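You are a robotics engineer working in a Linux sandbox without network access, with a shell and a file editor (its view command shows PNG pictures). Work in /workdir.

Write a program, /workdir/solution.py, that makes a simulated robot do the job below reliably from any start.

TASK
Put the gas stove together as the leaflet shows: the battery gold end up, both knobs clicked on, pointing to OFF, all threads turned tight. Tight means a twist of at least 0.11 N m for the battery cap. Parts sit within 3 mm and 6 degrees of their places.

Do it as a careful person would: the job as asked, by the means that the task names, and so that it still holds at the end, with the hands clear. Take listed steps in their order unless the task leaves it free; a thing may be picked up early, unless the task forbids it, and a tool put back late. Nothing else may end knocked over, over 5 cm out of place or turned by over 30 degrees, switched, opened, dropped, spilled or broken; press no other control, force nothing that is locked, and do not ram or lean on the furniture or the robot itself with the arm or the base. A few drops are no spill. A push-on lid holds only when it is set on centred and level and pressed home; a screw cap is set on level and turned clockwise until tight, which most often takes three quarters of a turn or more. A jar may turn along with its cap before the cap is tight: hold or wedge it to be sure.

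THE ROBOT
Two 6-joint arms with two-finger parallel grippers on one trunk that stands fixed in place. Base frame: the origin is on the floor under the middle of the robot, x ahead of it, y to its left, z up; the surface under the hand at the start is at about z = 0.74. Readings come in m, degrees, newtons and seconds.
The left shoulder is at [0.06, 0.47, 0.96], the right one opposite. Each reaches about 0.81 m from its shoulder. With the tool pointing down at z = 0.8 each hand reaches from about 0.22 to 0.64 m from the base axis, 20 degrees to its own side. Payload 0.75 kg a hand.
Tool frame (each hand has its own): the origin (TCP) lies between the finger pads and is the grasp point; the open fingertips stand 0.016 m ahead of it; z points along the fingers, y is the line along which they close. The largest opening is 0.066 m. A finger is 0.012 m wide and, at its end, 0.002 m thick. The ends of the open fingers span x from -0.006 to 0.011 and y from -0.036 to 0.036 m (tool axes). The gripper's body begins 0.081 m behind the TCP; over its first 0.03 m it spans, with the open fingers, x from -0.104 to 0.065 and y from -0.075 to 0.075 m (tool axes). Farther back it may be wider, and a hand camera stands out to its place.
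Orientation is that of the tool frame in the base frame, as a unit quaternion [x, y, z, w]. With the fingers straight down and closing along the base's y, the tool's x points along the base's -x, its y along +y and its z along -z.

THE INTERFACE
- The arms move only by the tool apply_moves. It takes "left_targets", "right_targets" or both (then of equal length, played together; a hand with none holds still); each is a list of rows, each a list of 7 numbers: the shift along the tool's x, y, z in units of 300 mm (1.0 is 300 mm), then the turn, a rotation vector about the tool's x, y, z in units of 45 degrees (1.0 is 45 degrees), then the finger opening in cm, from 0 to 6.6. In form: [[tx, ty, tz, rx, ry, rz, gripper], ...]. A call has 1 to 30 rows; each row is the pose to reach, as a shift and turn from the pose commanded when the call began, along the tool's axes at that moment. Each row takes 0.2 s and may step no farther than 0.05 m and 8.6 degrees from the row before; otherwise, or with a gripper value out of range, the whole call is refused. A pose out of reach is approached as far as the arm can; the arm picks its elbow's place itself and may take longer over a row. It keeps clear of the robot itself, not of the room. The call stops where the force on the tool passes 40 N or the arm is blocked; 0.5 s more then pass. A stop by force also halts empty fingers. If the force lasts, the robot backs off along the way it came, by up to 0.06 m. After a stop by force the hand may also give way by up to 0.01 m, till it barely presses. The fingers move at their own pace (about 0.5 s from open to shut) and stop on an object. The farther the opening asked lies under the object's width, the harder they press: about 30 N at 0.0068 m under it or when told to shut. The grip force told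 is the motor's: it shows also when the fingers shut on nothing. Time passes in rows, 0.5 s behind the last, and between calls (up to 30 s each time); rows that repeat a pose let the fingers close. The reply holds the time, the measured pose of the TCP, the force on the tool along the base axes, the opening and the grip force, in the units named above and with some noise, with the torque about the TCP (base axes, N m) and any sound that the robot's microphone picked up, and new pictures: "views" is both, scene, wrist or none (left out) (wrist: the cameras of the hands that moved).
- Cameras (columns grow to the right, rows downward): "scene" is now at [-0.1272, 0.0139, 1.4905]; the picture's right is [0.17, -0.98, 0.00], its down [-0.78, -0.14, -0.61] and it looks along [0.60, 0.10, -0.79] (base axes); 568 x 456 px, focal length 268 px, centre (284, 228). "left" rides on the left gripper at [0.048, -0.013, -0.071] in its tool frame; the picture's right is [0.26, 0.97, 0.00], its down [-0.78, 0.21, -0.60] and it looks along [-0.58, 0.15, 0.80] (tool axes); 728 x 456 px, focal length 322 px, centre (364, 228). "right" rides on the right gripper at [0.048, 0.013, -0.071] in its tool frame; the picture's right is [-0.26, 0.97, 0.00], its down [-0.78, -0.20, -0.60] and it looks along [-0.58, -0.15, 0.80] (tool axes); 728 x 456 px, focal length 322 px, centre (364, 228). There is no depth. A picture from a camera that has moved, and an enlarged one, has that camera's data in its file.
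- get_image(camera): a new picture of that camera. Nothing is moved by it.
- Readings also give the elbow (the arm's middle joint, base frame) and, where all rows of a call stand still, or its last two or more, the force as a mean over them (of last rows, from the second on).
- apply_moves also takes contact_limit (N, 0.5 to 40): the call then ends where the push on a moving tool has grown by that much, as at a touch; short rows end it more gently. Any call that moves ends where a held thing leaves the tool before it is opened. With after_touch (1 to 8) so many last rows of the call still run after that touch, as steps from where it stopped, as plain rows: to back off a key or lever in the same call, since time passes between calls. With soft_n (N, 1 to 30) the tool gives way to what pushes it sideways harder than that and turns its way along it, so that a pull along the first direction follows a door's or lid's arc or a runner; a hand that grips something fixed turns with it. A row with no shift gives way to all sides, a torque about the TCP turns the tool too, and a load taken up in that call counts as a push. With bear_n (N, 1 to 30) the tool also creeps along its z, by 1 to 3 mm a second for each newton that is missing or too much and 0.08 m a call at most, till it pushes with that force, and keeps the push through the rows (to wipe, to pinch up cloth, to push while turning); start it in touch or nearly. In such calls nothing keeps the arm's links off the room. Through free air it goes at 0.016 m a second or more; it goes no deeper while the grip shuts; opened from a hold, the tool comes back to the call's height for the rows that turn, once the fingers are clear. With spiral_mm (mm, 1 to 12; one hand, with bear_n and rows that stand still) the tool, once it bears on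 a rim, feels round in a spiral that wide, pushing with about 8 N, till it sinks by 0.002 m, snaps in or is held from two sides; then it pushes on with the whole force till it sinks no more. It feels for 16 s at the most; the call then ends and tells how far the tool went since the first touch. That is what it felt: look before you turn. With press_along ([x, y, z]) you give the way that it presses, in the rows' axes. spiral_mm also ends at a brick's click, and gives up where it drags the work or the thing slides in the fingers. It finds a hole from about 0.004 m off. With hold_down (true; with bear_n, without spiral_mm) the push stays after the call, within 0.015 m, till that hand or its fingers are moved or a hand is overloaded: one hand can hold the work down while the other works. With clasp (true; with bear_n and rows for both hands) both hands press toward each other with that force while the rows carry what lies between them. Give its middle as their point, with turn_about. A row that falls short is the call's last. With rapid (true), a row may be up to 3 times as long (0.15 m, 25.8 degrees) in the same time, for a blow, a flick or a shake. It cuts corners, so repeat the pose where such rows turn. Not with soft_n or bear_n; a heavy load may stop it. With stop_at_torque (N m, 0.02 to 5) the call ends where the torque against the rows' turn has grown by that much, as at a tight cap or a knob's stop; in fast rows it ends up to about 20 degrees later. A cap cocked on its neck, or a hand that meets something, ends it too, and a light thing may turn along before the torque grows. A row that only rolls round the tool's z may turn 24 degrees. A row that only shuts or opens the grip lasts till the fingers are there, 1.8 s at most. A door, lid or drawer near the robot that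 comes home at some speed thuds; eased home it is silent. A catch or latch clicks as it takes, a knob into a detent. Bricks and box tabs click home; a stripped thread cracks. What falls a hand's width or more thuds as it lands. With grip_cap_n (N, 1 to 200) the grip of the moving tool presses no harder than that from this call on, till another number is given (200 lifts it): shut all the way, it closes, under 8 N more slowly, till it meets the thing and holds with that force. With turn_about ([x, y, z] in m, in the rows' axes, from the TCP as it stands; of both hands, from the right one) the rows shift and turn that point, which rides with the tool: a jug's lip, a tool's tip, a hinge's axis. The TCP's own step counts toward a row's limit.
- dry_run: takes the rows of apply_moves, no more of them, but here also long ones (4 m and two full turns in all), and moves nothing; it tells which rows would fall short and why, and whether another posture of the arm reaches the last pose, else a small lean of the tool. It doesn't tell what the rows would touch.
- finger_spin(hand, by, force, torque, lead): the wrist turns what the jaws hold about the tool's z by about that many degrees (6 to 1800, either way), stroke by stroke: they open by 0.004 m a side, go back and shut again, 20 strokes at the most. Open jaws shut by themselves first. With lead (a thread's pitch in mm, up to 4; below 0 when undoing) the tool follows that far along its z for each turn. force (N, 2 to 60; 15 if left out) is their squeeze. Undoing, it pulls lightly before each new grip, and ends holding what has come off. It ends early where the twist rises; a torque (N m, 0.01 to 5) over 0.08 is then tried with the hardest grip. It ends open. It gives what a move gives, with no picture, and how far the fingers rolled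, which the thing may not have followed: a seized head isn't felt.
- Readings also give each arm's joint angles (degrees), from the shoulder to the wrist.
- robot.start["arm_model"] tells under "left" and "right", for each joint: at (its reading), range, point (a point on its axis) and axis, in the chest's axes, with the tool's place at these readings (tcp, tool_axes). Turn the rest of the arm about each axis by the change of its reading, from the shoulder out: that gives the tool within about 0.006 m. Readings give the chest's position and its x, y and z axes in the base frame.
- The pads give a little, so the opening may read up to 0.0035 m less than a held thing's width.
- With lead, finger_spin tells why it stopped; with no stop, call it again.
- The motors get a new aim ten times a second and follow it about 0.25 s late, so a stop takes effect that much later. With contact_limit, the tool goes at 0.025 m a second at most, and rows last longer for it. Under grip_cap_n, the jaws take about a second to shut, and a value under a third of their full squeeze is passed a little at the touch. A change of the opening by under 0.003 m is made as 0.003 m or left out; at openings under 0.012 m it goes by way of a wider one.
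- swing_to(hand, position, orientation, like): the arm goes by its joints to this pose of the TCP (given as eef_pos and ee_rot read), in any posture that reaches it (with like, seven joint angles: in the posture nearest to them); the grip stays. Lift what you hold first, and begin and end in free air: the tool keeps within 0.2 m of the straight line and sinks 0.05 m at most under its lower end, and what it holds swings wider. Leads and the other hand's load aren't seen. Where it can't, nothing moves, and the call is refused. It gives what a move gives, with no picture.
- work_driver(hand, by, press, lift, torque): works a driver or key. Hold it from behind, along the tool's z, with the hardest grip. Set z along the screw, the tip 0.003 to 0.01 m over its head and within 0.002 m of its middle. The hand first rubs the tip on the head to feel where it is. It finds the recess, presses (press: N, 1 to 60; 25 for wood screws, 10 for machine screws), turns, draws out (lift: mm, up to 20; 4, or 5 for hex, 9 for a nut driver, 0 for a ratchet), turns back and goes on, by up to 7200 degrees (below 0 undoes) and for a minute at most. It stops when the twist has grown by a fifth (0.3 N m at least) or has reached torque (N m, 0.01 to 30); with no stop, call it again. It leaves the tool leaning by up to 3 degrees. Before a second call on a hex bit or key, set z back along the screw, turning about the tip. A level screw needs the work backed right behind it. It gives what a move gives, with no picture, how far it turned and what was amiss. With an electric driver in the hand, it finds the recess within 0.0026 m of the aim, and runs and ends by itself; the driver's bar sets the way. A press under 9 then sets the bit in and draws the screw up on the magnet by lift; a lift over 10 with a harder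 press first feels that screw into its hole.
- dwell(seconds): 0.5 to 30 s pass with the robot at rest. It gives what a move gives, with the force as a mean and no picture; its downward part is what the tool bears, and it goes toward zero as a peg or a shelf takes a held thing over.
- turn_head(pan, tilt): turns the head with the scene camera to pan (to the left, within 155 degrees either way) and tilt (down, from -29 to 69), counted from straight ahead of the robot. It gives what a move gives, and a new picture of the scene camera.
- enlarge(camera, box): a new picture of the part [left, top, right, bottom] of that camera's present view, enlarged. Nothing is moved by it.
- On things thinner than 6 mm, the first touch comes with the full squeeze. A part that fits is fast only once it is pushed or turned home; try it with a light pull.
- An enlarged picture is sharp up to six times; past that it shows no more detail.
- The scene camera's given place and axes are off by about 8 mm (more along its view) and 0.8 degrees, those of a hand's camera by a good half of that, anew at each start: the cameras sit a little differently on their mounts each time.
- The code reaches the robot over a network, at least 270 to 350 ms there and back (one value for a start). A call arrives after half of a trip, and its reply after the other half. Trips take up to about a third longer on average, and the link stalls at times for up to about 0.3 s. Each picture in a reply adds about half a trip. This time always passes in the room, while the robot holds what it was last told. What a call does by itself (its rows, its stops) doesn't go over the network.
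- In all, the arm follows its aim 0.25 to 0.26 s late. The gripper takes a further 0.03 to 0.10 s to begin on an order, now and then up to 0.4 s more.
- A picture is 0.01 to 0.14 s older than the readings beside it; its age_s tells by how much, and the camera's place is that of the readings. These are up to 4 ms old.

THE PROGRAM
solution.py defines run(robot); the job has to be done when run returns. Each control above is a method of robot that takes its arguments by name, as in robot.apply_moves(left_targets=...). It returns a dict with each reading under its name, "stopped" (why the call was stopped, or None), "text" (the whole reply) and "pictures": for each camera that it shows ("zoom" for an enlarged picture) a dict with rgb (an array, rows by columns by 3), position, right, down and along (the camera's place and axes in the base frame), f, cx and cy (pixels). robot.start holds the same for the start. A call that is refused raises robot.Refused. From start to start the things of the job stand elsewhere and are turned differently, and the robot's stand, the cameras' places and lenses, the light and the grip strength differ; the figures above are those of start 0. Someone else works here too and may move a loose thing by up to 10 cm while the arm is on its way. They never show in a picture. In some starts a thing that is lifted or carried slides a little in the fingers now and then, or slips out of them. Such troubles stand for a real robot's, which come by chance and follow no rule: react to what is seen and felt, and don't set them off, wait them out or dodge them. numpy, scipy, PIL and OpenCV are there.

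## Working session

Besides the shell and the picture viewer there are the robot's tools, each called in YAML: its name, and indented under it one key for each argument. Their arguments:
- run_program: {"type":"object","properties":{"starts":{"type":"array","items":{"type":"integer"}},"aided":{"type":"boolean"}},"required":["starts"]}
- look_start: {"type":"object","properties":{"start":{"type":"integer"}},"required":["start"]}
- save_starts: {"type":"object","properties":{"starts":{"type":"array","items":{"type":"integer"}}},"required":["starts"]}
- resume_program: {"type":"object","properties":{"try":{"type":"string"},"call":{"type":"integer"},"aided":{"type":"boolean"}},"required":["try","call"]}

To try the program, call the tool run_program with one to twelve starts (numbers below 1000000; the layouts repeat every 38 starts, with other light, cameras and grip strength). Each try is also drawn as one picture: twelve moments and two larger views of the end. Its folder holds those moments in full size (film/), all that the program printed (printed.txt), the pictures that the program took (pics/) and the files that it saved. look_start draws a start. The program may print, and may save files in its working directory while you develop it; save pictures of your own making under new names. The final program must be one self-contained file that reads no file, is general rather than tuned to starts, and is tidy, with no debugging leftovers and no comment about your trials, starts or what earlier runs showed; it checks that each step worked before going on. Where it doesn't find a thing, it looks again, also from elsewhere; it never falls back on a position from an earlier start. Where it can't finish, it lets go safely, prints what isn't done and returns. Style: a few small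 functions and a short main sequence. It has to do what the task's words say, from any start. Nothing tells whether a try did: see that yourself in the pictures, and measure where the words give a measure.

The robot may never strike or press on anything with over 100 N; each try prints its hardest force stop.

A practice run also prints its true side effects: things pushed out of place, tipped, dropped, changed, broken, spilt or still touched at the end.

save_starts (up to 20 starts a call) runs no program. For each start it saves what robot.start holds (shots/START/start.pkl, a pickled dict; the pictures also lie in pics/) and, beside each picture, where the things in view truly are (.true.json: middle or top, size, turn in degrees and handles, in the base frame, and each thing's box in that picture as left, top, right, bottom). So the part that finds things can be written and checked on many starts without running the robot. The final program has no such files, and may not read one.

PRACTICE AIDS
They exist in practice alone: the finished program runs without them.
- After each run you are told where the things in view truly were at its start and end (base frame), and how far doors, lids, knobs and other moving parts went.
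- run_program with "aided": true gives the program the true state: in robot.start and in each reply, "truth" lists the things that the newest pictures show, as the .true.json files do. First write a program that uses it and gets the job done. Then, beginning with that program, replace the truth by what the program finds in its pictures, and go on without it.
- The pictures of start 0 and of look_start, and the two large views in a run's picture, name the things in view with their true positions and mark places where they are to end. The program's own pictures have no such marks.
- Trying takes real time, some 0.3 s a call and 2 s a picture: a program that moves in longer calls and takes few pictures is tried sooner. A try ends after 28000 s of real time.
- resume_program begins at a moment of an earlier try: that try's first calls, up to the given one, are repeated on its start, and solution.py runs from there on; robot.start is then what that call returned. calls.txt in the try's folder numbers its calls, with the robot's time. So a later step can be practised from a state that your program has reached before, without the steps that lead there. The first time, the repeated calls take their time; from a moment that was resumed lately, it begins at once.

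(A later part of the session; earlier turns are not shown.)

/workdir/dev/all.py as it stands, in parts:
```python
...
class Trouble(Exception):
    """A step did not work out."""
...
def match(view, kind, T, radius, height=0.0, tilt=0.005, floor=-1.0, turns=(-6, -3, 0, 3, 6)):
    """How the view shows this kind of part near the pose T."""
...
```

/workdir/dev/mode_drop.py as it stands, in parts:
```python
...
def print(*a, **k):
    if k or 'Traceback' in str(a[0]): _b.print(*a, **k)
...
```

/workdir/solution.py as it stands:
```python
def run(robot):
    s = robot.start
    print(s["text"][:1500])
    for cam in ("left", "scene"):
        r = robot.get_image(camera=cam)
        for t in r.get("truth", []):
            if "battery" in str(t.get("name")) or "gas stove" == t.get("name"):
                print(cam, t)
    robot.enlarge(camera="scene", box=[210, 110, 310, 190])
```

```bash
cd /workdir && cat src/3_pictures.py src/3b_search.py; cat build.sh
```

```text
# ---------------------------------------------------------------- pictures

def camera_pose(picture):
    T = shift(*picture["position"])
    axes = np.stack([picture["right"], picture["down"], picture["along"]], 1)
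    T[:3, :3] = Rotation.from_matrix(axes).as_matrix()
    return T


class View:
    """A picture with the best known pose of its camera."""

    def __init__(self, picture, pose):
        self.pose, self.f = pose, picture["f"]
        self.centre = np.array([picture["cx"], picture["cy"]])
        self.rgb = picture["rgb"]
        self.tone = cv2.GaussianBlur(np.sqrt(self.rgb.astype(np.float32) + 4), (0, 0), 0.8)
        self.clear = np.pad(np.ones(np.subtract(self.rgb.shape[:2], 6), np.uint8), 3)
        self.slopes = {}

    def pixel(self, points):
        p = carry(inv(self.pose), points)
        return p[..., :2] / np.maximum(p[..., 2:], 1e-3) * self.f + self.centre

    def ground(self, pixels, z):
        rays = np.insert((pixels - self.centre) / self.f, 2, 1, axis=-1) @ self.pose[:3, :3].T
        return self.pose[:3, 3] + rays * (z - self.pose[2, 3]) / np.minimum(rays[..., 2:], -1e-6)

    def sample(self, image, pixels):
        grid = np.float32(pixels - 0.5).reshape(-1, pixels.shape[-2], 2)
        values = cv2.remap(image, grid, None, cv2.INTER_LINEAR, borderMode=cv2.BORDER_REPLICATE)
        return values.reshape(pixels.shape[:-1] + image.shape[2:])

    def shows(self, points, patch=1):
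        pixels = np.clip(self.pixel(points), 0, np.subtract(self.clear.shape[::-1], 1)).astype(int)
        return (self.clear & patch)[pixels[..., 1], pixels[..., 0]] > 0

    def normals(self, T, edges):
        at = self.pixel(carry(T, edges[:, :3]))
        along = self.pixel(carry(T, edges[:, :3] + 1e-4 * edges[:, 3:6])) - at
        along /= norm(along, axis=1, keepdims=True) + 1e-12
        return at, along @ [[0, 1], [-1, 0]]

    def nearest_edges(self, T, edges, reach):
        """For each sample the place, normal and strength of the picture's edge next to it, and whether it is in view."""
        at, across = self.normals(T, edges)
        steps = np.arange(-reach - 1, reach + 1.1, 0.5)
        comb = at[:, None] + steps[:, None] * across[:, None]
        lanes = [self.sample(self.tone, comb + k * across[:, None, ::-1] * [1, -1]) for k in (-1, 0, 1)]
        slope = sum(lane[:, 2:] - lane[:, :-2] for lane in lanes) / 3
        size = norm(slope, axis=2) / 1.73 * (slope.sum(2) * edges[:, 6:7] >= 0)
        peak = (size[:, 1:-1] >= size[:, 2:]) & (size[:, 1:-1] > size[:, :-2])
        strength = peak * np.maximum(size[:, 1:-1] - norm(lanes[2] - lanes[0], axis=2)[:, 2:-2] / 1.73 - 0.05, 0)
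        rows, best = np.arange(len(at)), (strength * np.exp(-0.5 * (steps[2:-2] / (0.6 * reach)) ** 2)).argmax(1)
        a, b, c = (size[rows, best + k] for k in range(3))
        offset = steps[best + 2] + np.clip(0.25 * (a - c) / np.minimum(a - 2 * b + c, -1e-6), -0.5, 0.5)
        seen = self.sample(self.clear, comb[:, [0, len(steps) // 2, -1]]).all(1)
        return at + offset[:, None] * across, across, strength[rows, best] * seen, seen

    def hide(self, points):
        """Leaves out the part of the picture that lies behind the hull of the points."""
        hull = cv2.convexHull(np.int32(np.clip(self.pixel(points), -9000, 9000)))
        cv2.polylines(cv2.fillConvexPoly(self.clear, hull, 0), [hull], True, 0, 5)
        self.slopes = {}

    def changes(self, before, points):
        """Leaves out all that is as in an earlier picture; gives the points that lie in each of the largest patches left."""
        changed = cv2.dilate(np.uint8(cv2.GaussianBlur(abs(self.tone - before.tone).max(2), (0, 0), 2) > 0.6), np.ones((13, 13)))
        contours = cv2.findContours(changed, cv2.RETR_EXTERNAL, cv2.CHAIN_APPROX_SIMPLE)[0]
        inside = [self.shows(points, cv2.fillConvexPoly(0 * changed, cv2.convexHull(contour), 1))
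                  for contour in sorted(contours, key=cv2.contourArea, reverse=True)[:12]]
        self.clear &= changed
        return [some for some in inside if some.any()][:5]

    def blur(self, T, size):
        """A length at the pose T in pixels, to the nearest half."""
        return round(2 * float(np.clip(size * self.f / norm(T[:3, 3] - self.pose[:3, 3]), 0.5, 4))) / 2

    def scan(self, T, edges, offsets, blur):
        """How well the picture's edges follow the given ones (the silhouette most), for each offset of the pose T."""
        if blur not in self.slopes:
            tone = cv2.GaussianBlur(self.tone, (0, 0), blur)
            dx, dy = (cv2.Sobel(tone, -1, *way) * (blur + 0.8) / 8 for way in ((1, 0), (0, 1)))
            xx, yy, xy = (dx * dx).mean(2), (dy * dy).mean(2), (dx * dy).mean(2)
            self.slopes[blur] = np.dstack([xx - yy, 2 * xy]) * (self.clear / (xx + yy + 0.03))[..., None]
        across = self.normals(T, edges)[1]
        doubled = np.stack([across[:, 0] ** 2 - across[:, 1] ** 2, 2 * across[:, 0] * across[:, 1]], 1)
        pixels = self.pixel(carry(T, edges[:, :3]) + offsets[:, None])
        return np.average((self.sample(self.slopes[blur], pixels) * doubled).sum(2), 1, 1 + edges[:, 7])

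    def holes(self):
        """Places on the hob's plane of dark round spots as large as the holes for the pan supports."""
        grey = self.tone.mean(2) ** 2
        dark = grey < 0.55 * cv2.morphologyEx(grey, cv2.MORPH_CLOSE, np.ones((45, 45), np.uint8))
        found = []
        for contour in cv2.findContours(np.uint8(dark), cv2.RETR_LIST, cv2.CHAIN_APPROX_NONE)[0]:
            rim = self.ground(contour[:, 0] + 0.5, HOB)
            radii = norm(rim - rim.mean(0), axis=1)
            if len(rim) > 7 and 0.0022 < radii.mean() < 0.0065 and radii.std() < 0.25 * radii.mean():
                found.append(rim.mean(0))
        return np.reshape(found, (-1, 3))


def fit(view, outline, T, slack, reaches=(5, 3, 2, 2)):
    """Moves the pose T, within its slack, until the outline lies on the view's edges.

    Returns the pose, its information matrix and the share of the outline that was found.
    """
    start, x, prior = T, np.zeros(6), np.diag(np.maximum(slack, 1e-6) ** -2.0)
    for reach in reaches:
        edges = outline(carry(inv(T), view.pose[:3, 3]))
        found, across, strength, seen = view.nearest_edges(T, edges, reach)
        weight = np.minimum(strength / 0.3, 1)
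        miss, *moved = [((view.pixel(carry(start @ twist(x + dx), edges[:, :3])) - found) * across).sum(1)
                        for dx in np.vstack([np.zeros(6), 1e-5 * np.eye(6)])]
        J, dx = (moved - miss).T / 1e-5, np.zeros(6)
        for scale in reach * np.array([1, 0.5, 0.3, 0.25, 0.25]):
            w = weight / (1 + ((miss + J @ dx) / scale) ** 2) ** 2
            information = J.T @ (J * w[:, None]) + prior
            dx = -np.linalg.solve(information, J.T @ (w * miss) + prior @ x)
        x = x + dx
        T = start @ twist(x)
    return T, information, (weight * (abs(miss + J @ dx) < 1)).sum() / max(seen.sum(), 1)


def support_of(view, outline, T):
    """The share of the outline, or of its silhouette alone, that the view shows at the pose T."""
    edges = outline(carry(inv(T), view.pose[:3, 3]))
    _, _, strength, seen = view.nearest_edges(T, edges, 1)
    return max(np.minimum(strength[some] / 0.15, 1).sum() / max(seen[some].sum(), 0.3 * some.sum(), 1)
               for some in (edges[:, 7] > 0, edges[:, 7] >= 0))


def refine(view, outline, poses, offsets, slack):
    """The best fit of the outline from among the poses with their offsets, and how well it is seen."""
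    def doubt(T):
        return 15 * abs(T[2, 3] - poses[0][2, 3])

    outlines = [outline(carry(inv(T), view.pose[:3, 3])) for T in poses]
    coarse, fine = view.blur(poses[0], 0.0008), view.blur(poses[0], 0.0003)
    scores = np.array([view.scan(T, edges[::1 + len(edges) // 200], offsets, coarse) for T, edges in zip(poses, outlines)])
    scores -= 10 * abs(offsets[:, 2])
    nudges, starts = grid(*[np.linspace(-0.001, 0.001, 5)] * 3) * (np.ptp(offsets, axis=0) > 0), []
    while len(starts) < 10 and scores.max() > -1:
        k, j = np.unravel_index(scores.argmax(), scores.shape)
        closer = view.scan(poses[k], outlines[k], offsets[j] + nudges, fine)
        start = shift(*offsets[j] + nudges[closer.argmax()]) @ poses[k]
        starts.append((doubt(start) - closer.max(), start))
        scores[k, norm(offsets - offsets[j], axis=1) < 0.0024] = -1
    fits = [fit(view, outline, T, slack, (3, 2, 2))[0] for _, T in sorted(starts, key=lambda entry: entry[0])[:3]]
    return max(((T, support_of(view, outline, T)) for T in fits), key=lambda entry: entry[1] - doubt(entry[0]))


def match_holes(view, stove, reach):
    """The stove's pose as this view has it, roughly, from the holes in its top."""
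    spots, holes = view.holes(), carry(stove, HOLES)
    guesses = [s - h for s in spots for h in holes if norm(s - h) < reach]
    if not guesses:
        return stove, 0

    def gaps(guess):
        return norm(spots[:, None] - holes - guess, axis=2)

    guess = max(guesses, key=lambda g: np.exp(-(gaps(g).min(0) / 0.015) ** 2).sum() - 0.3 * norm(g) / reach)
    paired = gaps(guess).min(0) < 0.03
    pixels = view.pixel(spots[gaps(guess).argmin(0)[paired]])
    eye = view.pose

    def moved(x):
        return shift(*guess) @ eye @ twist(x) @ inv(eye) @ stove

    def misfit(x):
        return np.r_[(view.pixel(carry(moved(x), HOLES[paired])) - pixels).ravel(), x[:3] / 0.01, x[3:] / 0.05]

    result = least_squares(misfit, np.zeros(6), loss="soft_l1")
    return moved(result.x), int((norm(result.fun[:-6].reshape(-1, 2), axis=1) < 4).sum())


def locate_stove(view, stove, reach):
    """The bare stove's pose, its information matrix, the share of its edges seen and the number of holes."""
    rough, holes = match_holes(view, stove, reach)
    return *fit(view, bare_hob, rough, [0.01] * 3 + [0.05] * 3, (8, 5, 3, 2, 2)), holes


def locate_leaflet(view, stove):
    """The pose, as it is to the stove, of the leaflet that leans behind it, and how well it is seen."""
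    edges = np.pad(np.vstack([line(a, b, 30) for a, b in zip(LEAFLET, np.roll(LEAFLET, 1, 0))]), ((0, 0), (0, 1)))
    poses = [stove @ shift(0.22, 0, TABLE - HOB) @ turn("z", angle) for angle in range(-24, 25, 2)]
    offsets = grid(np.arange(-0.1, 0.1, 0.004), np.arange(-0.2, 0.2, 0.004), [0])
    view.hide(carry(stove, STOVE_EDGES[:, :3]))
    pose, share = refine(view, lambda eye: edges, poses, offsets, [0.01, 0.01, 0.002, 0.002, 0.002, 0.05])
    return inv(stove) @ pose, share


def table_view(robot, overview, pose):
    """The head camera's enlarged pictures of the table, joined into one."""
    height, width = overview["rgb"].shape[:2]
    corners = View(overview, pose).pixel([(x, y, TABLE) for x in (0.2, 0.92) for y in (-0.68, 0.72)])
    left, top = np.maximum(corners.min(0), 0).astype(int)
    right, bottom = np.minimum(corners.max(0), (width, height)).astype(int)
    w, h = width / ZOOM, height / ZOOM
    rgb = np.zeros((ZOOM * max(bottom - top, int(h)), ZOOM * (right - left), 3), np.uint8)
    joined = {"rgb": rgb, "f": ZOOM * overview["f"], "cx": ZOOM * (overview["cx"] - left), "cy": ZOOM * (overview["cy"] - top)}
    for u in np.linspace(left, right - w, int(np.ceil((right - left) / (w - 4)))):
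        for v in np.linspace(top, bottom - h, int(np.ceil((bottom - top) / (h - 4)))):
            tile = robot.enlarge(camera="scene", box=[u, v, u + w, v + h])["pictures"]["zoom"]
            k = joined["f"] / tile["f"]
            warp = np.array([[k, 0, joined["cx"] - k * (tile["cx"] - 0.5) - 0.5],
                             [0, k, joined["cy"] - k * (tile["cy"] - 0.5) - 0.5]])
            cv2.warpAffine(tile["rgb"], warp, rgb.shape[1::-1], rgb, cv2.INTER_LINEAR, cv2.BORDER_TRANSPARENT)
    return View(joined, pose)


# ---------------------------------------------------------------- finding the parts

# share: how much of the outline is seen, from 0 to 1; evidence: how many more of its samples are seen than lacking.
Sighting = namedtuple("Sighting", "pose share evidence")
evidence = attrgetter("evidence")


def painted(view, paint, shape, poses):
    """For each pose the share of a circle on the part, as far as it is in view, that has the part's colour."""
    colour, radius, height = paint
    points = carry_all(poses, np.vstack([circle(0, 0, height, radius, 12)]
                                        + [circle(0, 0, 0, shape.radius + gap, 8) for gap in (0.012, 0.035)])[:, :3])
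    tone = view.sample(view.tone, view.pixel(points)) + 0.1
    top, around, shown = tone[:, :12], np.quantile(tone[:, 12:].max(2), 0.8, axis=1, keepdims=True), view.shows(points[:, :12])
    red, brass = top[..., 0] * top[..., 2] > 1.15 * top[..., 1] ** 2, top[..., 1] > 1.35 * top[..., 2]
    plain, level = ~red & ~brass, top.max(2) / around
    fitting = {"red": red, "brass": brass & ~red, "black": plain & (level < 0.75), "grey": plain & (level > 0.62)}[colour]
    return (fitting & shown).sum(1) / np.maximum(shown.sum(1), 3)


def knob_mark(view, T):
    """The knob's pose, turned to where its white line is, and how plainly the line shows."""
    poses = [shift(*offset) @ T @ turn("z", angle) for angle in range(0, 360, 4)
             for offset in grid((-0.0015, 0, 0.0015), (-0.0015, 0, 0.0015), [0])]
    spots = grid((0.0065, 0.0095, 0.0125), (-0.0036, 0, 0.0036), [KNOB.height])
    tone = view.sample(view.tone, view.pixel(carry_all(poses, spots))).min(2).reshape(-1, 3, 3)
    contrast = (np.log(tone[..., 1] + 0.1) - np.log(tone[..., ::2].max(2) + 0.1)).mean(1)
    return poses[contrast.argmax()], contrast.max()


def match(view, kind, T, radius, height=0.0, tilt=0.005, floor=-1.0, turns=(-6, -3, 0, 3, 6)):
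    """How the view shows this kind of part near the pose T."""
    span = np.arange(-radius, radius + 1e-6, 0.0015)
    offsets = grid(span, span, np.arange(-height, height + 1e-6, 0.0015))
    slack = [0.003, 0.003, max(height / 3, 0.0003), tilt, tilt, 0.1 * bool(kind.period)]
    poses = [T @ turn("z", angle) for angle in (turns if kind.period else [0])]
    pose, share = refine(view, lambda eye: kind.shape.outline(eye, floor), poses, offsets, slack)
    if kind.shape in (KNOB, *CAPS) and lean(pose) < 30:
        marked, contrast = knob_mark(view, pose)
        if kind.shape is KNOB and abs(wrap(heading(marked) - heading(pose))) > 10:
            pose, share = refine(view, KNOB.outline, [marked @ turn("z", a) for a in (-4, 0, 4)], offsets[:1] * 0, slack)
        share *= 1.0 if (contrast > 0.25) == (kind.shape is KNOB) else 0.5
    _, _, strength, seen = view.nearest_edges(pose, kind.shape.outline(carry(inv(pose), view.pose[:3, 3]), floor), 1)
    colour = painted(view, kind.paint, kind.shape, [pose])[0] / 0.6
    if kind.shape in (LID, *FLAMES, *CAPS) and norm(pose[:3, 3] - view.pose[:3, 3]) < 0.25:
        wall = kind.paint[0], kind.shape.radius - 0.0005, 0.011      # a glossy top may mirror the light
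        colour = max(colour, painted(view, wall, kind.shape, [pose])[0] / 0.5)
    return Sighting(pose, share * min(colour, 1), np.minimum(strength / 0.15, 1).sum() - seen.sum() / 2)


def overturned(view, kind, T):
    """How the view shows this kind of part near the pose T, but the other way up."""
    return match(view, kind, T @ kind.shape.resting(tip=180), 0.009, 0.0075)


def ways_to_lie(shape, step):
    """Poses about the shape's middle with its axis in all directions, its rim step apart; the wide rings only lean."""
    angle, middle = 90 / np.ceil(1.4 * max(shape.radius, shape.height / 2) / step), shift(z=shape.height / 2)
    return [middle @ turn("z", azimuth) @ turn("x", tip) @ inv(middle) for tip in np.arange(0, 46 if shape.wide else 181, angle)
            for azimuth in np.linspace(0, 360, int(360 / angle * np.sin(np.radians(tip))) + 1, endpoint=False)]


def search(view, kind, spots, fallen=False):
    """The likeliest sightings of this kind of part among the spots: upright or, if fallen, lying in any way."""
    shape, blur = kind.shape, 0.0015 + 0.0015 * (fallen and kind.shape.wide)
    ways = np.array(ways_to_lie(shape, 4 * blur) if fallen else [np.eye(4)])
    if len(spots) and not fallen:
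        poses = np.tile(np.eye(4), (len(spots), 1, 1))
        poses[:, :3, 3] = spots
        spots = spots[np.concatenate([painted(view, kind.paint, shape, some) for some in np.array_split(poses, 1 + len(poses) // 9000)]) > 0.4]
    tiles = np.unique(np.round(spots[:, :2] / (0.08 + 2 * shape.radius * fallen)), axis=0, return_inverse=True)[1].ravel()
    scores, found = np.zeros((len(ways), len(spots)), np.float32), []
    for tile in np.unique(tiles):
        middle = spots[tiles == tile].mean(0)
        for k, pose in enumerate(shift(*middle) @ ways):
            edges = shape.outline(carry(inv(pose), view.pose[:3, 3]))
            edges = edges[edges[:, 2] < 0.024] if shape is SUPPORT or shape is KNOB and lean(pose) < 100 else edges
            scores[k, tiles == tile] = view.scan(pose, edges[::1 + len(edges) // 70], spots[tiles == tile] - middle, view.blur(pose, blur))
    while len(found) < 8 + 6 * fallen and scores.max(initial=0) > 0.1:
        k, j = np.unravel_index(scores.argmax(), scores.shape)
        found.append(match(view, kind, shift(*spots[j]) @ ways[k], 0.006, 0.0075 * fallen, 0.005 + 0.15 * fallen,
                           turns=np.arange(24) * kind.period / 24))
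        alike = norm(ways[:, :3, 2] - ways[k, :3, 2], axis=1) < 6.5 * blur / shape.radius
        scores[np.ix_(alike, norm(spots - spots[j], axis=1) < 0.012 + shape.radius / 2 * (not fallen))] = 0
    return found


def likeliest(kind, found, view, *others):
    """The best of a view's sightings, in a list, after more fitting; other views count too, and so does being upright."""
    def weighed(sightings):
        return [seen._replace(evidence=seen.evidence + 3 * (lean(seen.pose) < 3)
                              + sum(match(other, kind, seen.pose, 0.003, turns=[0]).evidence for other in others))
                for seen in sightings if seen.share > 0.3]

    found = weighed(found)
    for _ in range(2):
        found += weighed(match(view, kind, seen.pose, 0.0045, 0.009, 0.15) for seen in sorted(found, key=evidence)[-3:])
    found += weighed(overturned(view, kind, seen.pose) for seen in sorted(found, key=evidence)[-1:])
    return sorted(found, key=evidence)[-1:]


#!/bin/bash
cd /workdir; cat $(ls src/*.py | LC_ALL=C sort) > dev/all.py; cat dev/all.py dev/wrap.py $1 > solution.py; python -m py_compile solution.py
```

```bash
cd /workdir && cat dev/wrap.py && cat dev/n.sh && cat > /tmp/short.py <<'EOF'
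STEPS_ALL = STEPS
_run = run
EOF
cat dev/util.py
```

```text
# ---- development wrapper
import pickle as _pickle, traceback as _tb, time as _time, zlib as _zlib
_LOG = []
_NOTES = open('notes.txt', 'w')
class _Rec:
    def __init__(s, r): s._r = r; s.start = r.start; s.Refused = r.Refused; s._add('start', {}, r.start)
    def _add(s, name, kw, rep):
        d = {k: v for k, v in rep.items() if k != 'pictures'}
        d['pictures'] = {k: {**{a: b for a, b in p.items() if a != 'rgb'}, 'crc': _zlib.crc32(np.ascontiguousarray(p['rgb']).tobytes())} for k, p in (rep.get('pictures') or {}).items()}
        _LOG.append((name, kw, d))
    def __getattr__(s, name):
        def call(**kw):
            rep = getattr(s._r, name)(**kw); s._add(name, kw, rep); return rep
        return call
def note(*a):
    np.set_printoptions(suppress=True, linewidth=200, precision=2)
    print('[%d]' % (len(_LOG) - 1), *[round(float(x), 4 if abs(x) < .1 else 2) if isinstance(x, float) else x for x in a], file=_NOTES, flush=True)
_run = run
def run(robot):
    try: _run(_Rec(robot))
    except Exception: print(_tb.format_exc())
    finally: _pickle.dump(_LOG, open('log.pkl', 'wb'))
_SHOWN = []
def show(view, shape, T, floor=-1.0):
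    _SHOWN.append((len(_LOG) - 1, view.pixel(carry(T, shape.outline(carry(inv(T), view.pose[:3, 3]), floor)[:, :3])).astype('f4')))
    _pickle.dump(_SHOWN, open('shown.pkl', 'wb'))

def heard(reply):
    return [l for l in reply['text'].split('\n') if 'heard' in l]
def head_check(bench, kind, seat):
    name = [n for n in KINDS if KINDS[n] is kind][0]
    tr = [t for t in _LOG[-1][2].get('truth', []) if t['name'].split()[-1] == name.split()[-1] and t['name'].split()[0] in (name.split()[0], 'igniter', 'stove')]
    c = [t for t in bench.robot.start.get('truth', []) if t['name'] == 'gas stove']
    if tr and c:
        place = np.array([c[0]['centre'][0], c[0]['centre'][1] + .011, HOB]) + (inv(bench.stove) @ seat)[:3, 3] + [0, 0, kind.shape.height / 2]
        t = min(tr, key=lambda t: norm(t['centre'] - place))
        note('  TRUE', (t['centre'] - place) * 1e3, t['tilt'], t['yaw'])
_KEPT = []
def keep(view, name, spots, seat):
    _KEPT.append(dict(call=len(_LOG) - 1, name=name, spots=spots.astype('f4'), seat=seat, pose=view.pose, clear=cv2.imencode('.png', view.clear)[1], truth=_LOG[-1][2].get('truth')))
    _pickle.dump(_KEPT, open('kept.pkl', 'wb'))
#!/bin/bash
# n.sh RUN from to [width]
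echo "== $1"; grep -v -E "settle|wiggle|\] stove |stroke|  seat " /workdir/runs/$1/notes.txt | awk -F'[][]' -v a=$2 -v b=$3 '$2>=a && $2<=b' | sed 's/array//g; s/  */ /g' | cut -c1-${4:-165}
exec(open('/workdir/dev/base.py').read())
import glob, json, os, sys
np.set_printoptions(suppress=True,linewidth=200,precision=2)
def load(p): return pickle.load(open(glob.glob(p)[-1]+'/log.pkl','rb'))
def rectify(pic,c,z,half=(.16,.28),res=.0005):
    X,Y=np.meshgrid(np.arange(half[0],-half[0],-res),np.arange(half[1],-half[1],-res),indexing='ij')
    uv=proj(pic,np.stack([X+c[0],Y+c[1],0*X+z],-1)).astype(np.float32)
    return cv2.remap(pic['rgb'],uv[...,0]-.5,uv[...,1]-.5,cv2.INTER_CUBIC)
def mosaic(ims,cols,path='/workdir/pics/a.png',scale=1,rgb=True):
    h=max(i.shape[0] for i in ims); w=max(i.shape[1] for i in ims)
    rows=-(-len(ims)//cols); o=np.zeros((rows*h,cols*w,3),np.uint8)
    for k,i in enumerate(ims):
        if i.ndim==2: i=np.dstack([i]*3)
        o[k//cols*h:k//cols*h+i.shape[0],k%cols*w:k%cols*w+i.shape[1]]=i[...,::-1] if rgb else i
    if scale!=1: o=cv2.resize(o,None,fx=scale,fy=scale,interpolation=cv2.INTER_AREA if scale<1 else cv2.INTER_CUBIC)
    cv2.imwrite(path,o)
import zlib
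def loadrun(p):
    d=sorted(glob.glob(p if '/' in p else '/workdir/runs/'+p))[-1]
    L=pickle.load(open(d+'/log.pkl','rb')); idx={}
    cache=d+'/crc.pkl'
    if os.path.exists(cache): idx=pickle.load(open(cache,'rb'))
    else:
        for f in glob.glob(d+'/pics/*.png'):
            idx[zlib.crc32(np.ascontiguousarray(cv2.imread(f)[...,::-1]).tobytes())]=f
        try: pickle.dump(idx,open(cache,'wb'))
        except OSError: pass
    for n,kw,r in L:
        for p in r['pictures'].values(): p['file']=idx.get(p['crc'])
    return L
def getpic(L,i,key=None):
    ps=L[i][2]['pictures']; p=dict(ps[key] if key else list(ps.values())[0])
    p['rgb']=np.ascontiguousarray(cv2.imread(p['file'])[...,::-1]); return p
```

```bash
cd /workdir && cat > /tmp/short.py <<'EOF'

_fit_part = fit_part
def fit_part(bench, name, place):
    if name == "drip ring":
        raise Trouble("short run")
    _fit_part(bench, name, place)
EOF
./build.sh /tmp/short.py
```

```text
(no output)
```

run_program:
  starts: [221]

```text
start 221: the program ran to its end; ended at 522 s after 296 calls; force stops 0; side effects: none; picture: runs/038_start221/film.png
truly, at the start (base frame, m): drip ring middle [0.525, -0.285, 0.748], turned 0.0 degrees; large burner base middle [0.243, -0.215, 0.752], turned -158.0 degrees; large flame ring middle [0.266, -0.321, 0.749], turned -106.0 degrees; large burner cap middle [0.278, -0.097, 0.748], turned -108.0 degrees; pan support middle [0.725, -0.352, 0.772], turned -106.0 degrees; drip ring middle [0.422, 0.446, 0.748], turned -101.0 degrees; small burner base middle [0.321, 0.62, 0.752], turned -111.0 degrees; small flame ring middle [0.272, 0.49, 0.749], turned -57.0 degrees; small burner cap middle [0.226, 0.351, 0.748], turned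 145.0 degrees; pan support middle [0.659, 0.567, 0.772], turned 168.0 degrees; igniter battery middle [0.265, 0.231, 0.765], turned 104.0 degrees; stove knob middle [0.29, 0.059, 0.754], turned -32.0 degrees; stove knob middle [0.25, 0.165, 0.754], turned 8.0 degrees; battery cap middle [0.266, -0.004, 0.752], turned -81.0 degrees; gas stove middle [0.465, 0.089, 0.785], turned -90.0 degrees
truly, at the end (base frame, m): drip ring middle [0.525, -0.285, 0.748], turned 0.0 degrees; large burner base middle [0.243, -0.215, 0.752], turned -158.0 degrees; large flame ring middle [0.266, -0.321, 0.749], turned -106.0 degrees; large burner cap middle [0.278, -0.097, 0.748], turned -108.0 degrees; pan support middle [0.725, -0.352, 0.772], turned -106.0 degrees; drip ring middle [0.422, 0.446, 0.748], turned -101.0 degrees; small burner base middle [0.321, 0.62, 0.752], turned -111.0 degrees; small flame ring middle [0.272, 0.49, 0.749], turned -57.0 degrees; small burner cap middle [0.226, 0.351, 0.748], turned 145.0 degrees; pan support middle [0.659, 0.567, 0.772], turned 168.0 degrees; igniter battery middle [0.536, 0.099, 0.805], turned 173.0 degrees; stove knob middle [0.29, 0.059, 0.754], turned -32.0 degrees; stove knob middle [0.25, 0.165, 0.754], turned 8.0 degrees; battery cap middle [0.535, 0.1, 0.822], turned -96.0 degrees
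Stopped, as short run. Not done: drip ring, drip ring, large base, small base, large flame ring, small flame ring, large burner cap, small burner cap, pan support, pan support, knob, knob
```

```bash
cd /workdir && cat runs/038_start221/printed.txt && grep -v -E "settle" runs/038_start221/notes.txt | awk -F'[][]' '$2>=60' | sed 's/array//g; s/  */ /g' | cut -c1-170
```

```text
Stopped, as short run. Not done: drip ring, drip ring, large base, small base, large flame ring, small flame ring, large burner cap, small burner cap, pan support, pan support, knob, knob
[61] stove 0.92 [-0.11 -0.09 0. ] -0.0026
[67] found pan support 0.84 182.1 [665.97 562.33 739.99]
[67] found pan support 0.86 148.64 [ 722. -358.03 739.95]
[67] found drip ring 0.77 93.72 [ 521.2 -289.45 739.98]
[67] found drip ring 0.79 89.07 [425.67 442.54 739.95]
[67] found large flame ring 0.95 55.48 [ 262.24 -322.46 739.98]
[67] found small flame ring 0.92 50.43 [276.26 489.11 739.99]
[67] found battery 0.95 47.74 [266.26 229.13 740. ]
[67] found large base 0.79 45.12 [ 240.6 -216.05 739.99]
[67] found knob 0.91 44.25 [250.7 163.81 739.98]
[67] found small base 0.76 40.66 [326.96 618.17 739.99]
[67] found knob 0.93 37.59 [289.76 56.83 740. ]
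[67] found battery cap 0.99 30.62 [265.32 -5.13 740. ]
[67] found large burner cap 1.0 23.98 [276.72 -98.97 740. ]
[67] found small burner cap 1.0 12.33 [228.02 350.16 739.99]
[67] plan battery left direct 2.3 (0, 0, 0) 20 [266.26 229.13 740. ] 0 [535.53 96.04 780. ] 0
[69] inspect battery 0.93 [ 0.55 -0.45 -0.13] turn [ 0.11 -0.19 0. ]
[69] flipped 0.26 53.66 38.05
[78] gripped 0.0248 [-0.06 -0.42 -0.85]
[80] held 0.98 [1.23 0.36 0.08] [-0.13 -0.47 0. ]
[80] onto 0.94 [ 0.44 -0.3 -0.34]
[80] seat [ 0.44 -0.3 -0.34]
[87] down [0.31 0.09 3.23] [ 1.5 -1.4 9.3]
[88] down [ 2.46 -1.61 8.86] [-4.3 1.4 8.4]
[90] wiggle 0.002 [ 2.05 -1.62 8.06] [ 2. -1. 10.4]
[92] wiggle 0.003 [ 1.26 -1.01 3.23] [ 6.4 -4. 2.5]
[98] sits battery 0.94 [-0.23 -0.73 -0.01] lean 0.45 turn -0.0 18.75 -13.67
[104] stove 0.92 [-0.11 -0.07 0. ] -0.0028
[104] plan battery cap left direct 2.6 (0, 0, 0) 10 [265.32 -5.13 740. ] 0 [535.53 96.04 810. ] 0
[106] inspect battery cap 0.92 [-0.6 -0.33 1.56] turn [-0.01 -0.02 0. ]
[106] flipped 0.82 34.07 4.71
[112] gripped 0.0393 [ 0.8 -1.55 -0.53]
[114] held 0.83 [ 2.93 0.16 -0.03] [ 0.68 -9.44 0.07]
[114] onto 0.67 [-0.66 0.36 0.05]
[114] seat [-0.66 0.36 0.05]
[121] down [-14.18 9.79 3.48] [ 2.8 -2.7 10.1]
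[123] stroke 12 [-11.72 12.11 6.02] [-3.8 3.8 9.8] 0.16 0.0392 []
[130] stroke 40 [-0.6 -0.9 0.32] [-8.8 5.6 -0.2] 0.08 0.04 []
[136] stroke 68 [-0.26 0.88 1.81] [-10.3 7.4 0.7] 0.07 0.0392 []
[142] stroke 96 [ 1.11 -1. 2.03] [-6.8 4.5 -0.1] 0.12 0.0393 []
[148] stroke 124 [ 0.41 -0.9 2.53] [-7.9 6.2 2.2] 0.08 0.0395 []
[154] stroke 152 [ 0.48 -0.87 3.33] [-10. 8.2 2.3] 0.1 0.0393 []
[160] stroke 180 [ 0.48 -0.67 2.83] [-7.9 5.4 1.9] 0.05 0.0393 []
[166] stroke 208 [ 0.93 -1.07 2.94] [-6.7 5. -1.6] 0.06 0.0395 []
[172] stroke 236 [0.09 0.43 3.53] [-8.4 6.4 2.6] 0.09 0.0395 []
[178] stroke 264 [0.23 0.21 3.04] [-6.3 4.8 1.9] 0.11 0.0393 []
[184] stroke 292 [ 0.58 -0.37 2.13] [-9. 6.9 1.2] 0.09 0.0395 []
[190] stroke 320 [ 0.48 -0.53 2.42] [-11.8 8.6 2.5] 0.08 0.0393 []
[196] stroke 348 [ 0.27 -0.6 1.93] [-3.5 1.7 1.6] 0.08 0.0392 []
[202] stroke 376 [ 0.35 -0.45 2.14] [-8.9 5.9 -0.2] 0.08 0.0393 []
[208] stroke 404 [-0.04 0.21 1.03] [-7.8 6. 2.9] 0.08 0.0395 []
[214] stroke 432 [ 1.65 -1.47 2.35] [ 1.7 -1.8 2.4] 0.08 0.0393 []
[220] stroke 460 [-0.18 0.63 0.82] [-11.6 8.9 2.2] 0.08 0.0393 []
[226] stroke 488 [ 0.98 -1.38 0.94] [-5.4 3.6 -3.6] 0.07 0.0395 []
[232] stroke 516 [ 0.62 -1.09 -0.25] [ 1. -0.7 -0.5] 0.08 0.0393 []
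[238] stroke 544 [-0.06 -0.41 1.13] [-9.8 7.1 0.9] 0.1 0.0393 []
[244] stroke 572 [ 0.44 -0.55 1.14] [-9. 6.9 0.9] 0.07 0.0395 []
[250] stroke 600 [ 0.96 -0.88 0.83] [-9.1 8.3 2.8] 0.07 0.0395 []
[256] stroke 628 [ 0.73 -0.39 0.53] [-8.6 5.4 2.7] 0.09 0.0393 []
[262] stroke 656 [ 0.88 -0.68 0.14] [-6.3 4. -2.2] 0.11 0.0393 []
[268] stroke 684 [ 0.53 -0.76 1.04] [-8. 6.6 2.6] 0.08 0.0395 []
[274] stroke 712 [ 0.83 -1.06 0.43] [-9.4 6.4 1.5] 0.09 0.0393 []
[280] stroke 740 [-0.14 -0.27 -0.87] [-10.7 7.2 0.9] 0.13 0.0393 []
[286] stroke 768 [ 0.36 0.04 -0.78] [-9.5 6.6 0.8] 0.43 0.0395 []
[292] sits battery cap 0.95 [0.33 0.07 0. ] lean 0.22 turn 0.0 31.82 22.34
```

```bash
cd /workdir && awk -F'[][]' '$2>=112 && $2<=131' runs/038_start221/notes.txt | sed 's/array//g; s/  */ /g' | cut -c1-170; cat src/1_geometry.py
```

```text
[112] gripped 0.0393 [ 0.8 -1.55 -0.53]
[114] held 0.83 [ 2.93 0.16 -0.03] [ 0.68 -9.44 0.07]
[114] onto 0.67 [-0.66 0.36 0.05]
[114] seat [-0.66 0.36 0.05]
[116] settle 2 [-12.38 9.06 1.14]
[120] settle 4 [-14.55 10.78 2.3 ]
[121] down [-14.18 9.79 3.48] [ 2.8 -2.7 10.1]
[123] stroke 12 [-11.72 12.11 6.02] [-3.8 3.8 9.8] 0.16 0.0392 []
[128] settle 2 [-1.35 2.77 -5.6 ]
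[130] stroke 40 [-0.6 -0.9 0.32] [-8.8 5.6 -0.2] 0.08 0.04 []
"""Puts the gas stove together in the order of its leaflet."""
import itertools
from collections import namedtuple
from operator import attrgetter

import cv2
import numpy as np
from scipy.ndimage import grey_closing, maximum_filter1d
from scipy.optimize import least_squares
from scipy.spatial.transform import Rotation

inv, norm = np.linalg.inv, np.linalg.norm
SIDE = {"left": 1, "right": -1}
TABLE, HOB = 0.74, 0.81          # heights of the table and of the stove's top plate
OPEN = 0.066                     # the fingers' widest opening
PITCH, TIGHT = 0.002, 0.25       # the battery cap's thread, and the twist read (with friction) when it is tight
ZOOM = 3                         # enlargement of the head camera's view of the table


class Trouble(Exception):
    """A step did not work out."""


# ---------------------------------------------------------------- poses (4 x 4 matrices; metres and degrees)

def turn(axis, degrees):
    c, s = np.cos(np.radians(degrees)), np.sin(np.radians(degrees))
    i, j = {"x": (1, 2), "y": (2, 0), "z": (0, 1)}[axis]
    T = np.eye(4)
    T[i, i], T[i, j], T[j, i], T[j, j] = c, -s, s, c
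    return T


def shift(x=0.0, y=0.0, z=0.0):
    T = np.eye(4)
    T[:3, 3] = x, y, z
    return T


def twist(v):
    T = shift(*v[:3])
    T[:3, :3] = Rotation.from_rotvec(v[3:]).as_matrix()
    return T


def untwist(T):
    return np.r_[T[:3, 3], Rotation.from_matrix(T[:3, :3]).as_rotvec()]


def carry(T, points):
    return np.asarray(points) @ T[:3, :3].T + T[:3, 3]


def carry_all(poses, points):
    poses = np.asarray(poses)
    return points @ poses[:, :3, :3].transpose(0, 2, 1) + poses[:, None, :3, 3]


def wrap(degrees, period=360):
    return (degrees + period / 2) % period - period / 2


def heading(T):
    return np.degrees(np.arctan2(T[1, 0] - T[0, 1], T[0, 0] + T[1, 1]))


def lean(T):
    return np.degrees(np.arccos(np.clip(T[2, 2], -1, 1)))


def upright(T):
    return shift(*T[:3, 3]) @ turn("z", heading(T))


def steadied(T):
    """A measured pose, set upright unless it clearly leans."""
    return T if lean(T) > 3 else upright(T)


def apart(A, B):
    return norm(A[:2, 3] - B[:2, 3])


def tool(point, azimuth=0.0, tilt=0.0):
    """Fingers down, tipped forward by tilt towards the azimuth, closing level."""
    return shift(*point) @ turn("z", azimuth) @ turn("y", 180 - tilt)


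def between(A, B, step, angle):
    """Poses on the straight way from A to B, at most step and angle apart."""
    spin = untwist(inv(A) @ B)[3:]
    n = int(max(norm(B[:3, 3] - A[:3, 3]) / step, np.degrees(norm(spin)) / angle)) + 1
    return [shift(*(B[:3, 3] - A[:3, 3]) * k / n) @ A @ twist(np.r_[0, 0, 0, spin * k / n])
            for k in range(1, n + 1)]


def grid(*axes):
    return np.array(list(itertools.product(*axes)), float)


# ---------------------------------------------------------------- kinematics

UPPER, FORE, HAND = (0.05955, 0.0, 0.3), 0.3, 0.1997


def shoulder(side):
    return np.array([0.06, 0.47 * SIDE[side], 0.96])


def bearing(side, point):
    way = np.asarray(point)[:2] - shoulder(side)[:2]
    return np.degrees(np.arctan2(way[1], way[0]))


def facing(T):
    """The azimuth of a tool pose."""
    return np.degrees(np.arctan2(-T[0, 1], T[1, 1]))


def roll(side, T):
    """How far the tool is turned away from the arm's own direction."""
    return wrap(facing(T) - bearing(side, T[:3, 3]))


def forward(side, q):
    return (shift(*shoulder(side)) @ turn("z", q[0]) @ turn("y", q[1]) @ shift(*UPPER) @ turn("y", q[2])
            @ shift(z=FORE) @ turn("z", q[3]) @ turn("y", q[4]) @ turn("z", q[5]) @ shift(z=HAND))


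def inverse(side, T):
    """Joint angles (elbow up) for a tool pose; the arm is stretched if the pose is too far."""
    w = T[:3, 3] - HAND * T[:3, 2] - shoulder(side)
    upper, crook = norm(UPPER), np.arctan2(UPPER[0], UPPER[2])
    bend = np.arccos(np.clip((w @ w - upper ** 2 - FORE ** 2) / (2 * upper * FORE), -1, 0.965))
    lift = np.arctan2(norm(w[:2]), w[2]) - np.arctan2(FORE * np.sin(bend), upper + FORE * np.cos(bend))
    q = np.degrees([np.arctan2(w[1], w[0]), lift - crook, bend + crook])
    R = (turn("z", q[0]) @ turn("y", q[1] + q[2])).T @ T
    wrist = np.arctan2(R[1, 2], R[0, 2]), np.arccos(np.clip(R[2, 2], -1, 1)), np.arctan2(R[2, 1], -R[2, 0])
    return np.r_[q, np.degrees(wrist)]


def strain(side, T):
    """How hard the pose is on the arm: 0 if it is easy, infinite if it is out of reach or the wrist would flip."""
    reach = norm(T[:3, 3] - HAND * T[:3, 2] - shoulder(side))
    _, lift, _, swivel, pitch, spin = inverse(side, T)
    if reach > 0.596 or lift > 68 or abs(swivel) > 80 or not 14 < pitch < 120 or abs(spin) > 165:
        return np.inf
    return 40 * max(reach - 0.56, 0) + max(25 - pitch, 0) / 10


def eased(side, T):
    """The pose, drawn in until it is within reach and tipped until the wrist is bent neither too little nor too much."""
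    for _ in range(60):
        waist, _, _, swivel, pitch, _ = inverse(side, T)
        plane = shift(*T[:3, 3]) @ turn("z", waist)
        if norm(T[:3, 3] - HAND * T[:3, 2] - shoulder(side)) > 0.597:
            T = plane @ shift(-0.002) @ inv(plane) @ T
        elif not 13 < pitch < 122 or abs(swivel) > 81:
            T = plane @ turn("y", 1 if pitch < 122 else -1) @ inv(plane) @ T
        else:
            break
    return T
```

```bash
cd /workdir && ls dev && ls runs/*/notes.txt | wc -l && python - <<'EOF'
import glob,re,numpy as np,collections
rows=[];bad=[]
for f in sorted(glob.glob('/workdir/runs/0[2-3]*/notes.txt')):
    name=None; after=False
    L=open(f).read().split('\n')
    for i,l in enumerate(L):
        m=re.match(r'\[\d+\] plan (.*?) (left|right) ',l)
        if m: name=m.group(1)
        if '  held ' in l:
            v=[float(x) for x in re.findall(r'-?\d+\.?\d*(?:e-?\d+)?',l.split('held')[1])]
            rows.append((f.split('/')[3],l.split(']')[0][1:],name,*v))
        if '  down ' in l and 'settle' in L[i-1]:
            v=[float(x) for x in re.findall(r'-?\d+\.?\d*(?:e-?\d+)?',L[i-1].split('settle')[1])]
            bad.append((np.hypot(v[1],v[2]),f.split('/')[3],l.split(']')[0][1:],name,v))
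print(len(rows))
by=collections.defaultdict(list)
for r in rows: by[r[2]].append(r[3:])
for k,v in by.items():
    v=np.array(v); a=np.hypot(v[:,4],v[:,5]); print(k,len(v),'share',np.round(np.quantile(v[:,0],[.02,.5]),2),'tilt q50,90,98,max',np.round(np.quantile(a,[.5,.9,.98,1]),1))
for r in rows:
    if np.hypot(r[7],r[8])>5: print(r)
bad.sort(reverse=True)
print(len(bad))
for b in bad[:14]: print(round(b[0],1),*b[1:])
EOF
```

```text
a1.pkl
a1.py
a2.pkl
a2.py
a3.py
a4.py
a5.py
a6.pkl
a6.py
a7.py
a8.py
all.py
base.py
battest.py
cases_011_start77.pkl
cases_011_start78.pkl
cases_011_start82.pkl
cases_012_start84.pkl
cases_012_start85.pkl
cases_012_start86.pkl
cases_012_start87.pkl
cases_012_start88.pkl
cases_012_start89.pkl
cases_012_start90.pkl
cases_012_start91.pkl
collect.py
core.py
cs.py
det0.py
det1.py
det2.py
drops.py
e1.py
e2.py
e3.py
e4.py
e5.py
ed.py
eng.py
ev1.py
ev2.py
ev3.py
ev4.py
ev5.py
final.py
final_solution.py
fliptest.py
harvest.py
held_019_start97.pkl
held_019_start98.pkl
held_020_start103.pkl
held_020_start105.pkl
held_020_start106.pkl
held_023_start112.pkl
held_023_start114.pkl
held_023_start115.pkl
held_023_start117.pkl
held_023_start118.pkl
heldbig.py
heldget.py
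heldtest.py
hv.py
hz.pkl
hz.py
ins.py
insp_024_start120.pkl
insp_024_start130.pkl
insp_024_start132.pkl
insp_024_start139.pkl
insp_024_start145.pkl
insp_024_start146.pkl
insp_024_start148.pkl
insp_024_start152.pkl
insp_027_start157.pkl
inspget.py
kp.py
leaf.py
leaf2.py
leaf3.py
leaf4.py
leaf5.py
leaf6.py
leaflets.pkl
lidtest.py
mem.py
mode_drop.py
mode_resume.py
mode_tip.py
n.sh
off.py
plantest.py
pv.py
rp.py
see.py
shape.py
shapefit.py
sits.py
st.pkl
st.py
stocktest.py
supmc.py
suptest.py
sv.py
t0.txt
t1.py
t1.txt
t1_old.txt
t2.py
tr.py
twintest.py
util.py
v.py
wrap.py
95
669
battery 39 share [0.78 0.95] tilt q50,90,98,max [0.4 0.8 1.4 2.5]
battery cap 42 share [0.55 0.79] tilt q50,90,98,max [0.6 1.5 8.7 9.5]
drip ring 75 share [0.5  0.79] tilt q50,90,98,max [0.9 1.9 3.7 4.6]
large base 55 share [0.6  0.76] tilt q50,90,98,max [0.4 0.9 1.9 2.4]
small base 60 share [0.61 0.78] tilt q50,90,98,max [0.5 0.9 3.8 4.7]
large flame ring 72 share [0.78 0.92] tilt q50,90,98,max [ 0.5  1.4  3.5 18.2]
small flame ring 57 share [0.81 0.91] tilt q50,90,98,max [0.4 0.8 0.9 1. ]
large burner cap 54 share [0.63 0.92] tilt q50,90,98,max [0.5 1.1 1.6 1.8]
small burner cap 66 share [0.39 0.79] tilt q50,90,98,max [0.7 1.6 3.8 9.6]
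pan support 73 share [0.25 0.54] tilt q50,90,98,max [0.5 1.3 2.  2.8]
knob 76 share [0.7  0.93] tilt q50,90,98,max [0.7 1.6 3.  6.5]
('020_start106', '617', 'knob', 0.8, 1.94, -0.91, -0.39, -3.02, -5.75, 0.33)
('023_start114', '106', 'battery cap', 0.87, 1.74, 0.25, -0.29, 0.59, -5.58, 0.02)
('024_start120', '425', 'large flame ring', 0.95, 6.28, -0.63, -1.8, -1.07, -18.15, -0.37)
('024_start148', '857', 'small burner cap', 0.87, -1.42, -1.85, 0.66, -8.17, 5.07, 2.37)
('031_start178', '103', 'battery cap', 0.89, -0.18, 0.03, 0.08, 0.01, -8.56, -0.02)
('038_start221', '114', 'battery cap', 0.83, 2.93, 0.16, -0.03, 0.68, -9.44, 0.07)
528
18.1 038_start221 121 battery cap [4.0, -14.55, 10.78, 2.3]
17.7 031_start178 110 battery cap [4.0, -13.88, 10.96, 0.43]
5.4 023_start114 113 battery cap [4.0, -4.04, 3.54, -1.23]
2.3 020_start110 654 knob [4.0, -1.22, -1.96, -1.81]
2.3 024_start130 588 small burner cap [4.0, 1.64, 1.62, 1.55]
2.3 020_start106 292 large base [4.0, 2.24, -0.45, 2.61]
2.1 031_start182 378 small flame ring [4.0, -1.63, 1.4, -2.3]
2.1 020_start110 126 battery cap [4.0, -1.06, 1.85, -2.41]
2.0 031_start175 551 small flame ring [4.0, -1.98, -0.17, -2.42]
2.0 023_start111 563 pan support [4.0, 1.31, 1.46, -0.04]
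1.9 024_start120 432 large flame ring [4.0, -1.86, 0.51, -0.7]
1.9 027_start157 579 knob [4.0, -1.61, 1.0, -1.85]
1.9 024_start120 74 battery [4.0, -0.33, -1.86, 2.47]
1.8 031_start178 477 large flame ring [4.0, -1.33, 1.22, -1.09]
```

```bash
cd /workdir && cat dev/heldget.py dev/heldtest.py dev/heldbig.py; cat dev/ed.py; nproc; free -g
```

```text
import sys
ns={}; exec(open('/workdir/dev/rp.py').read(),ns)
import pickle,cv2
run=sys.argv[1]; L=ns['loadrun'](run); g={}; exec(ns['run_code'](run),g)
for n in ('note','show','keep','head_check','heard'): g[n]=lambda *a:None
R=ns['Replay'](L); out=[]; old=g['sight_held']
def sh(arm,view,shape):
    e=dict(run=run,call=R.i,pose=view.pose,clear=cv2.imencode('.png',view.clear)[1],tool=arm.pose,held=arm.held,name=[n for n,k in g['KINDS'].items() if k.shape is shape][0])
    r=old(arm,view,shape); e['after']=arm.held; out.append(e); return r
g['sight_held']=sh; g['sits']=(lambda f:f)(g['sits'])
try: g['run'](R)
except Exception as e: print(run,'ended',repr(e)[:80])
pickle.dump(out,open('/workdir/dev/held_%s.pkl'%run,'wb')); print(run,len(out),R.i,len(L))
import sys,pickle,glob
ns={}; exec(open('/workdir/dev/rp.py').read(),ns)
exec(open('/workdir/dev/all.py').read())
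np.set_printoptions(suppress=True,linewidth=200,precision=1)
for f in sorted(glob.glob('/workdir/dev/held_*.pkl')):
    E=pickle.load(open(f,'rb')); L=ns['loadrun'](E[0]['run'])
    for e in E:
        view=View(ns['getpic'](L,e['call']),e['pose']); view.clear=cv2.imdecode(e['clear'],0); shape=KINDS[e['name']].shape
        expected, span = e['tool']@e['held'], np.arange(-0.009, 0.0091, 0.0015)
        slack = [0.002, 0.002, 0.002, 0.04, 0.04, 0.03 * (shape in (KNOB, SUPPORT))]
        pose, share = refine(view, shape.outline, [expected], np.zeros((1, 3)), slack)
        if share<.8:
            tips = e['tool'] @ shift(0.004, 0, 0.012)
            poses = [tips @ turn("y", pitch) @ turn("x", bank) @ inv(tips) @ expected for pitch in (0, -5, 5, -10, 10, -16, 16) for bank in (0, -3, 3, -8, 8)]
            other, better = refine(view, shape.outline, poses, grid(span, [0], span) @ e['tool'][:3, :3].T, slack)
            d=(other-pose)[:3,3]; ray=pose[:3,3]-view.pose[:3,3]; ray/=norm(ray)
            if better>share+.1 and norm(d)>.0015: print(e['run'][-3:],e['call'],e['name'],'%.2f %.2f'%(share,better),(inv(expected)@pose)[:3,3]*1e3,(inv(expected)@other)[:3,3]*1e3,np.degrees(untwist(inv(expected)@other)[3:5]).round(),'along %.1f across %.1f'%(d@ray*1e3,norm(d-d@ray*ray)*1e3))
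import glob,re,sys,numpy as np
for d in sorted(sum((glob.glob('/workdir/runs/'+a) for a in sys.argv[1:]),[])):
    L=open(d+'/notes.txt').read().split('\n')
    for i,l in enumerate(L):
        if ' plan ' in l: m=re.search(r'plan ([a-z ]+) (left|right) (direct|relay) \S+ \([^)]*\) (-?\d+)',l); p=m and (m[1],m[3],m[4])
        if '  held ' in l:
            v=[np.array(x.split(),float) for x in re.findall(r'\[([^\]]*)\]',l)[1:]]
            if np.linalg.norm(v[0])>3.2 or abs(v[1][:2]).max()>4:
                o=''
                for k in L[i+1:]:
                    if ' plan ' in k: break
                    o+='w'*('wiggle' in k)+'T'*('TROUBLE' in k)+'H'*('  held ' in k)
                print(d[-12:].replace('start',''),l.split()[0],*p,l.split()[2],v[0].round(1),v[1].round(),o)
def sub(p, old, new, n=1):
    p='/workdir/'+p; s=open(p).read(); assert old in s, (p, old); open(p,'w').write(s.replace(old,new,n))
def span(p, a, b, new):
    p='/workdir/'+p; s=open(p).read(); i=s.index(a); j=s.index(b,i) if b else len(s); open(p,'w').write(s[:i]+new+s[j:])
G,SH,PI,SE,AR,BE,HA=['src/'+n+'.py' for n in ('1_geometry','2_shapes','3_pictures','3b_search','4_arm','5_bench','6_handling')]
2
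               total        used        free      shared  buff/cache   available
Mem:               3           0           3           0           0           3
Swap:              0           0           0
```

```bash
cd /workdir && export OMP_NUM_THREADS=1 && ls runs | grep -E "^0(26|27|31)" | tr '\n' ' ' && time (printf "%s\n" 038_start221 031_start178 024_start120 024_start148 | xargs -P2 -n1 timeout 270 python dev/heldget.py)
```

```text
026_start157 026_start159 026_start160 026_start161 026_start162 026_start163 026_start164 026_start165 026_start166 026_start167 026_start169 026_start171 027_start157 027_start161 031_start172 031_start175 031_start176 031_start178 031_start180 031_start181 031_start182 031_start185 031_start187 031_start195 031_start196 031_start199 038_start221 ended AssertionError((293, 'apply_moves', 'enlarge'))
038_start221 2 293 297
large base: it is no longer as it was seen
The stove is put together.
031_start178 16 706 707
small base: stopped in row 5 (left hand): the held thing left the tool; the commanded pose is now the measured one
small burner cap: stopped in row 9 (right hand): the held thing left the tool; the commanded pose is now the measured one
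small burner cap: stopped in row 20 (right hand): the held thing left the tool; the commanded pose is now the measured one
small burner cap: it does not sit right
The stove is put together.
024_start120 22 827 828
battery: stopped in row 5 (left hand): the held thing left the tool; the commanded pose is now the measured one
small base: it does not go in
small burner cap: stopped in row 5 (left hand): the held thing left the tool; the commanded pose is now the measured one
small burner cap: it does not sit right
small burner cap: it does not sit right
small burner cap: it does not sit right
small burner cap: it does not sit right
small burner cap: it does not sit right
small burner cap: it does not sit right
small burner cap: it does not sit right
small burner cap: it does not sit right
small burner cap: it does not sit right
The stove is put together.
024_start148 33 1183 1184
real	3m13.585s
user	4m51.702s
sys	0m2.175s
```

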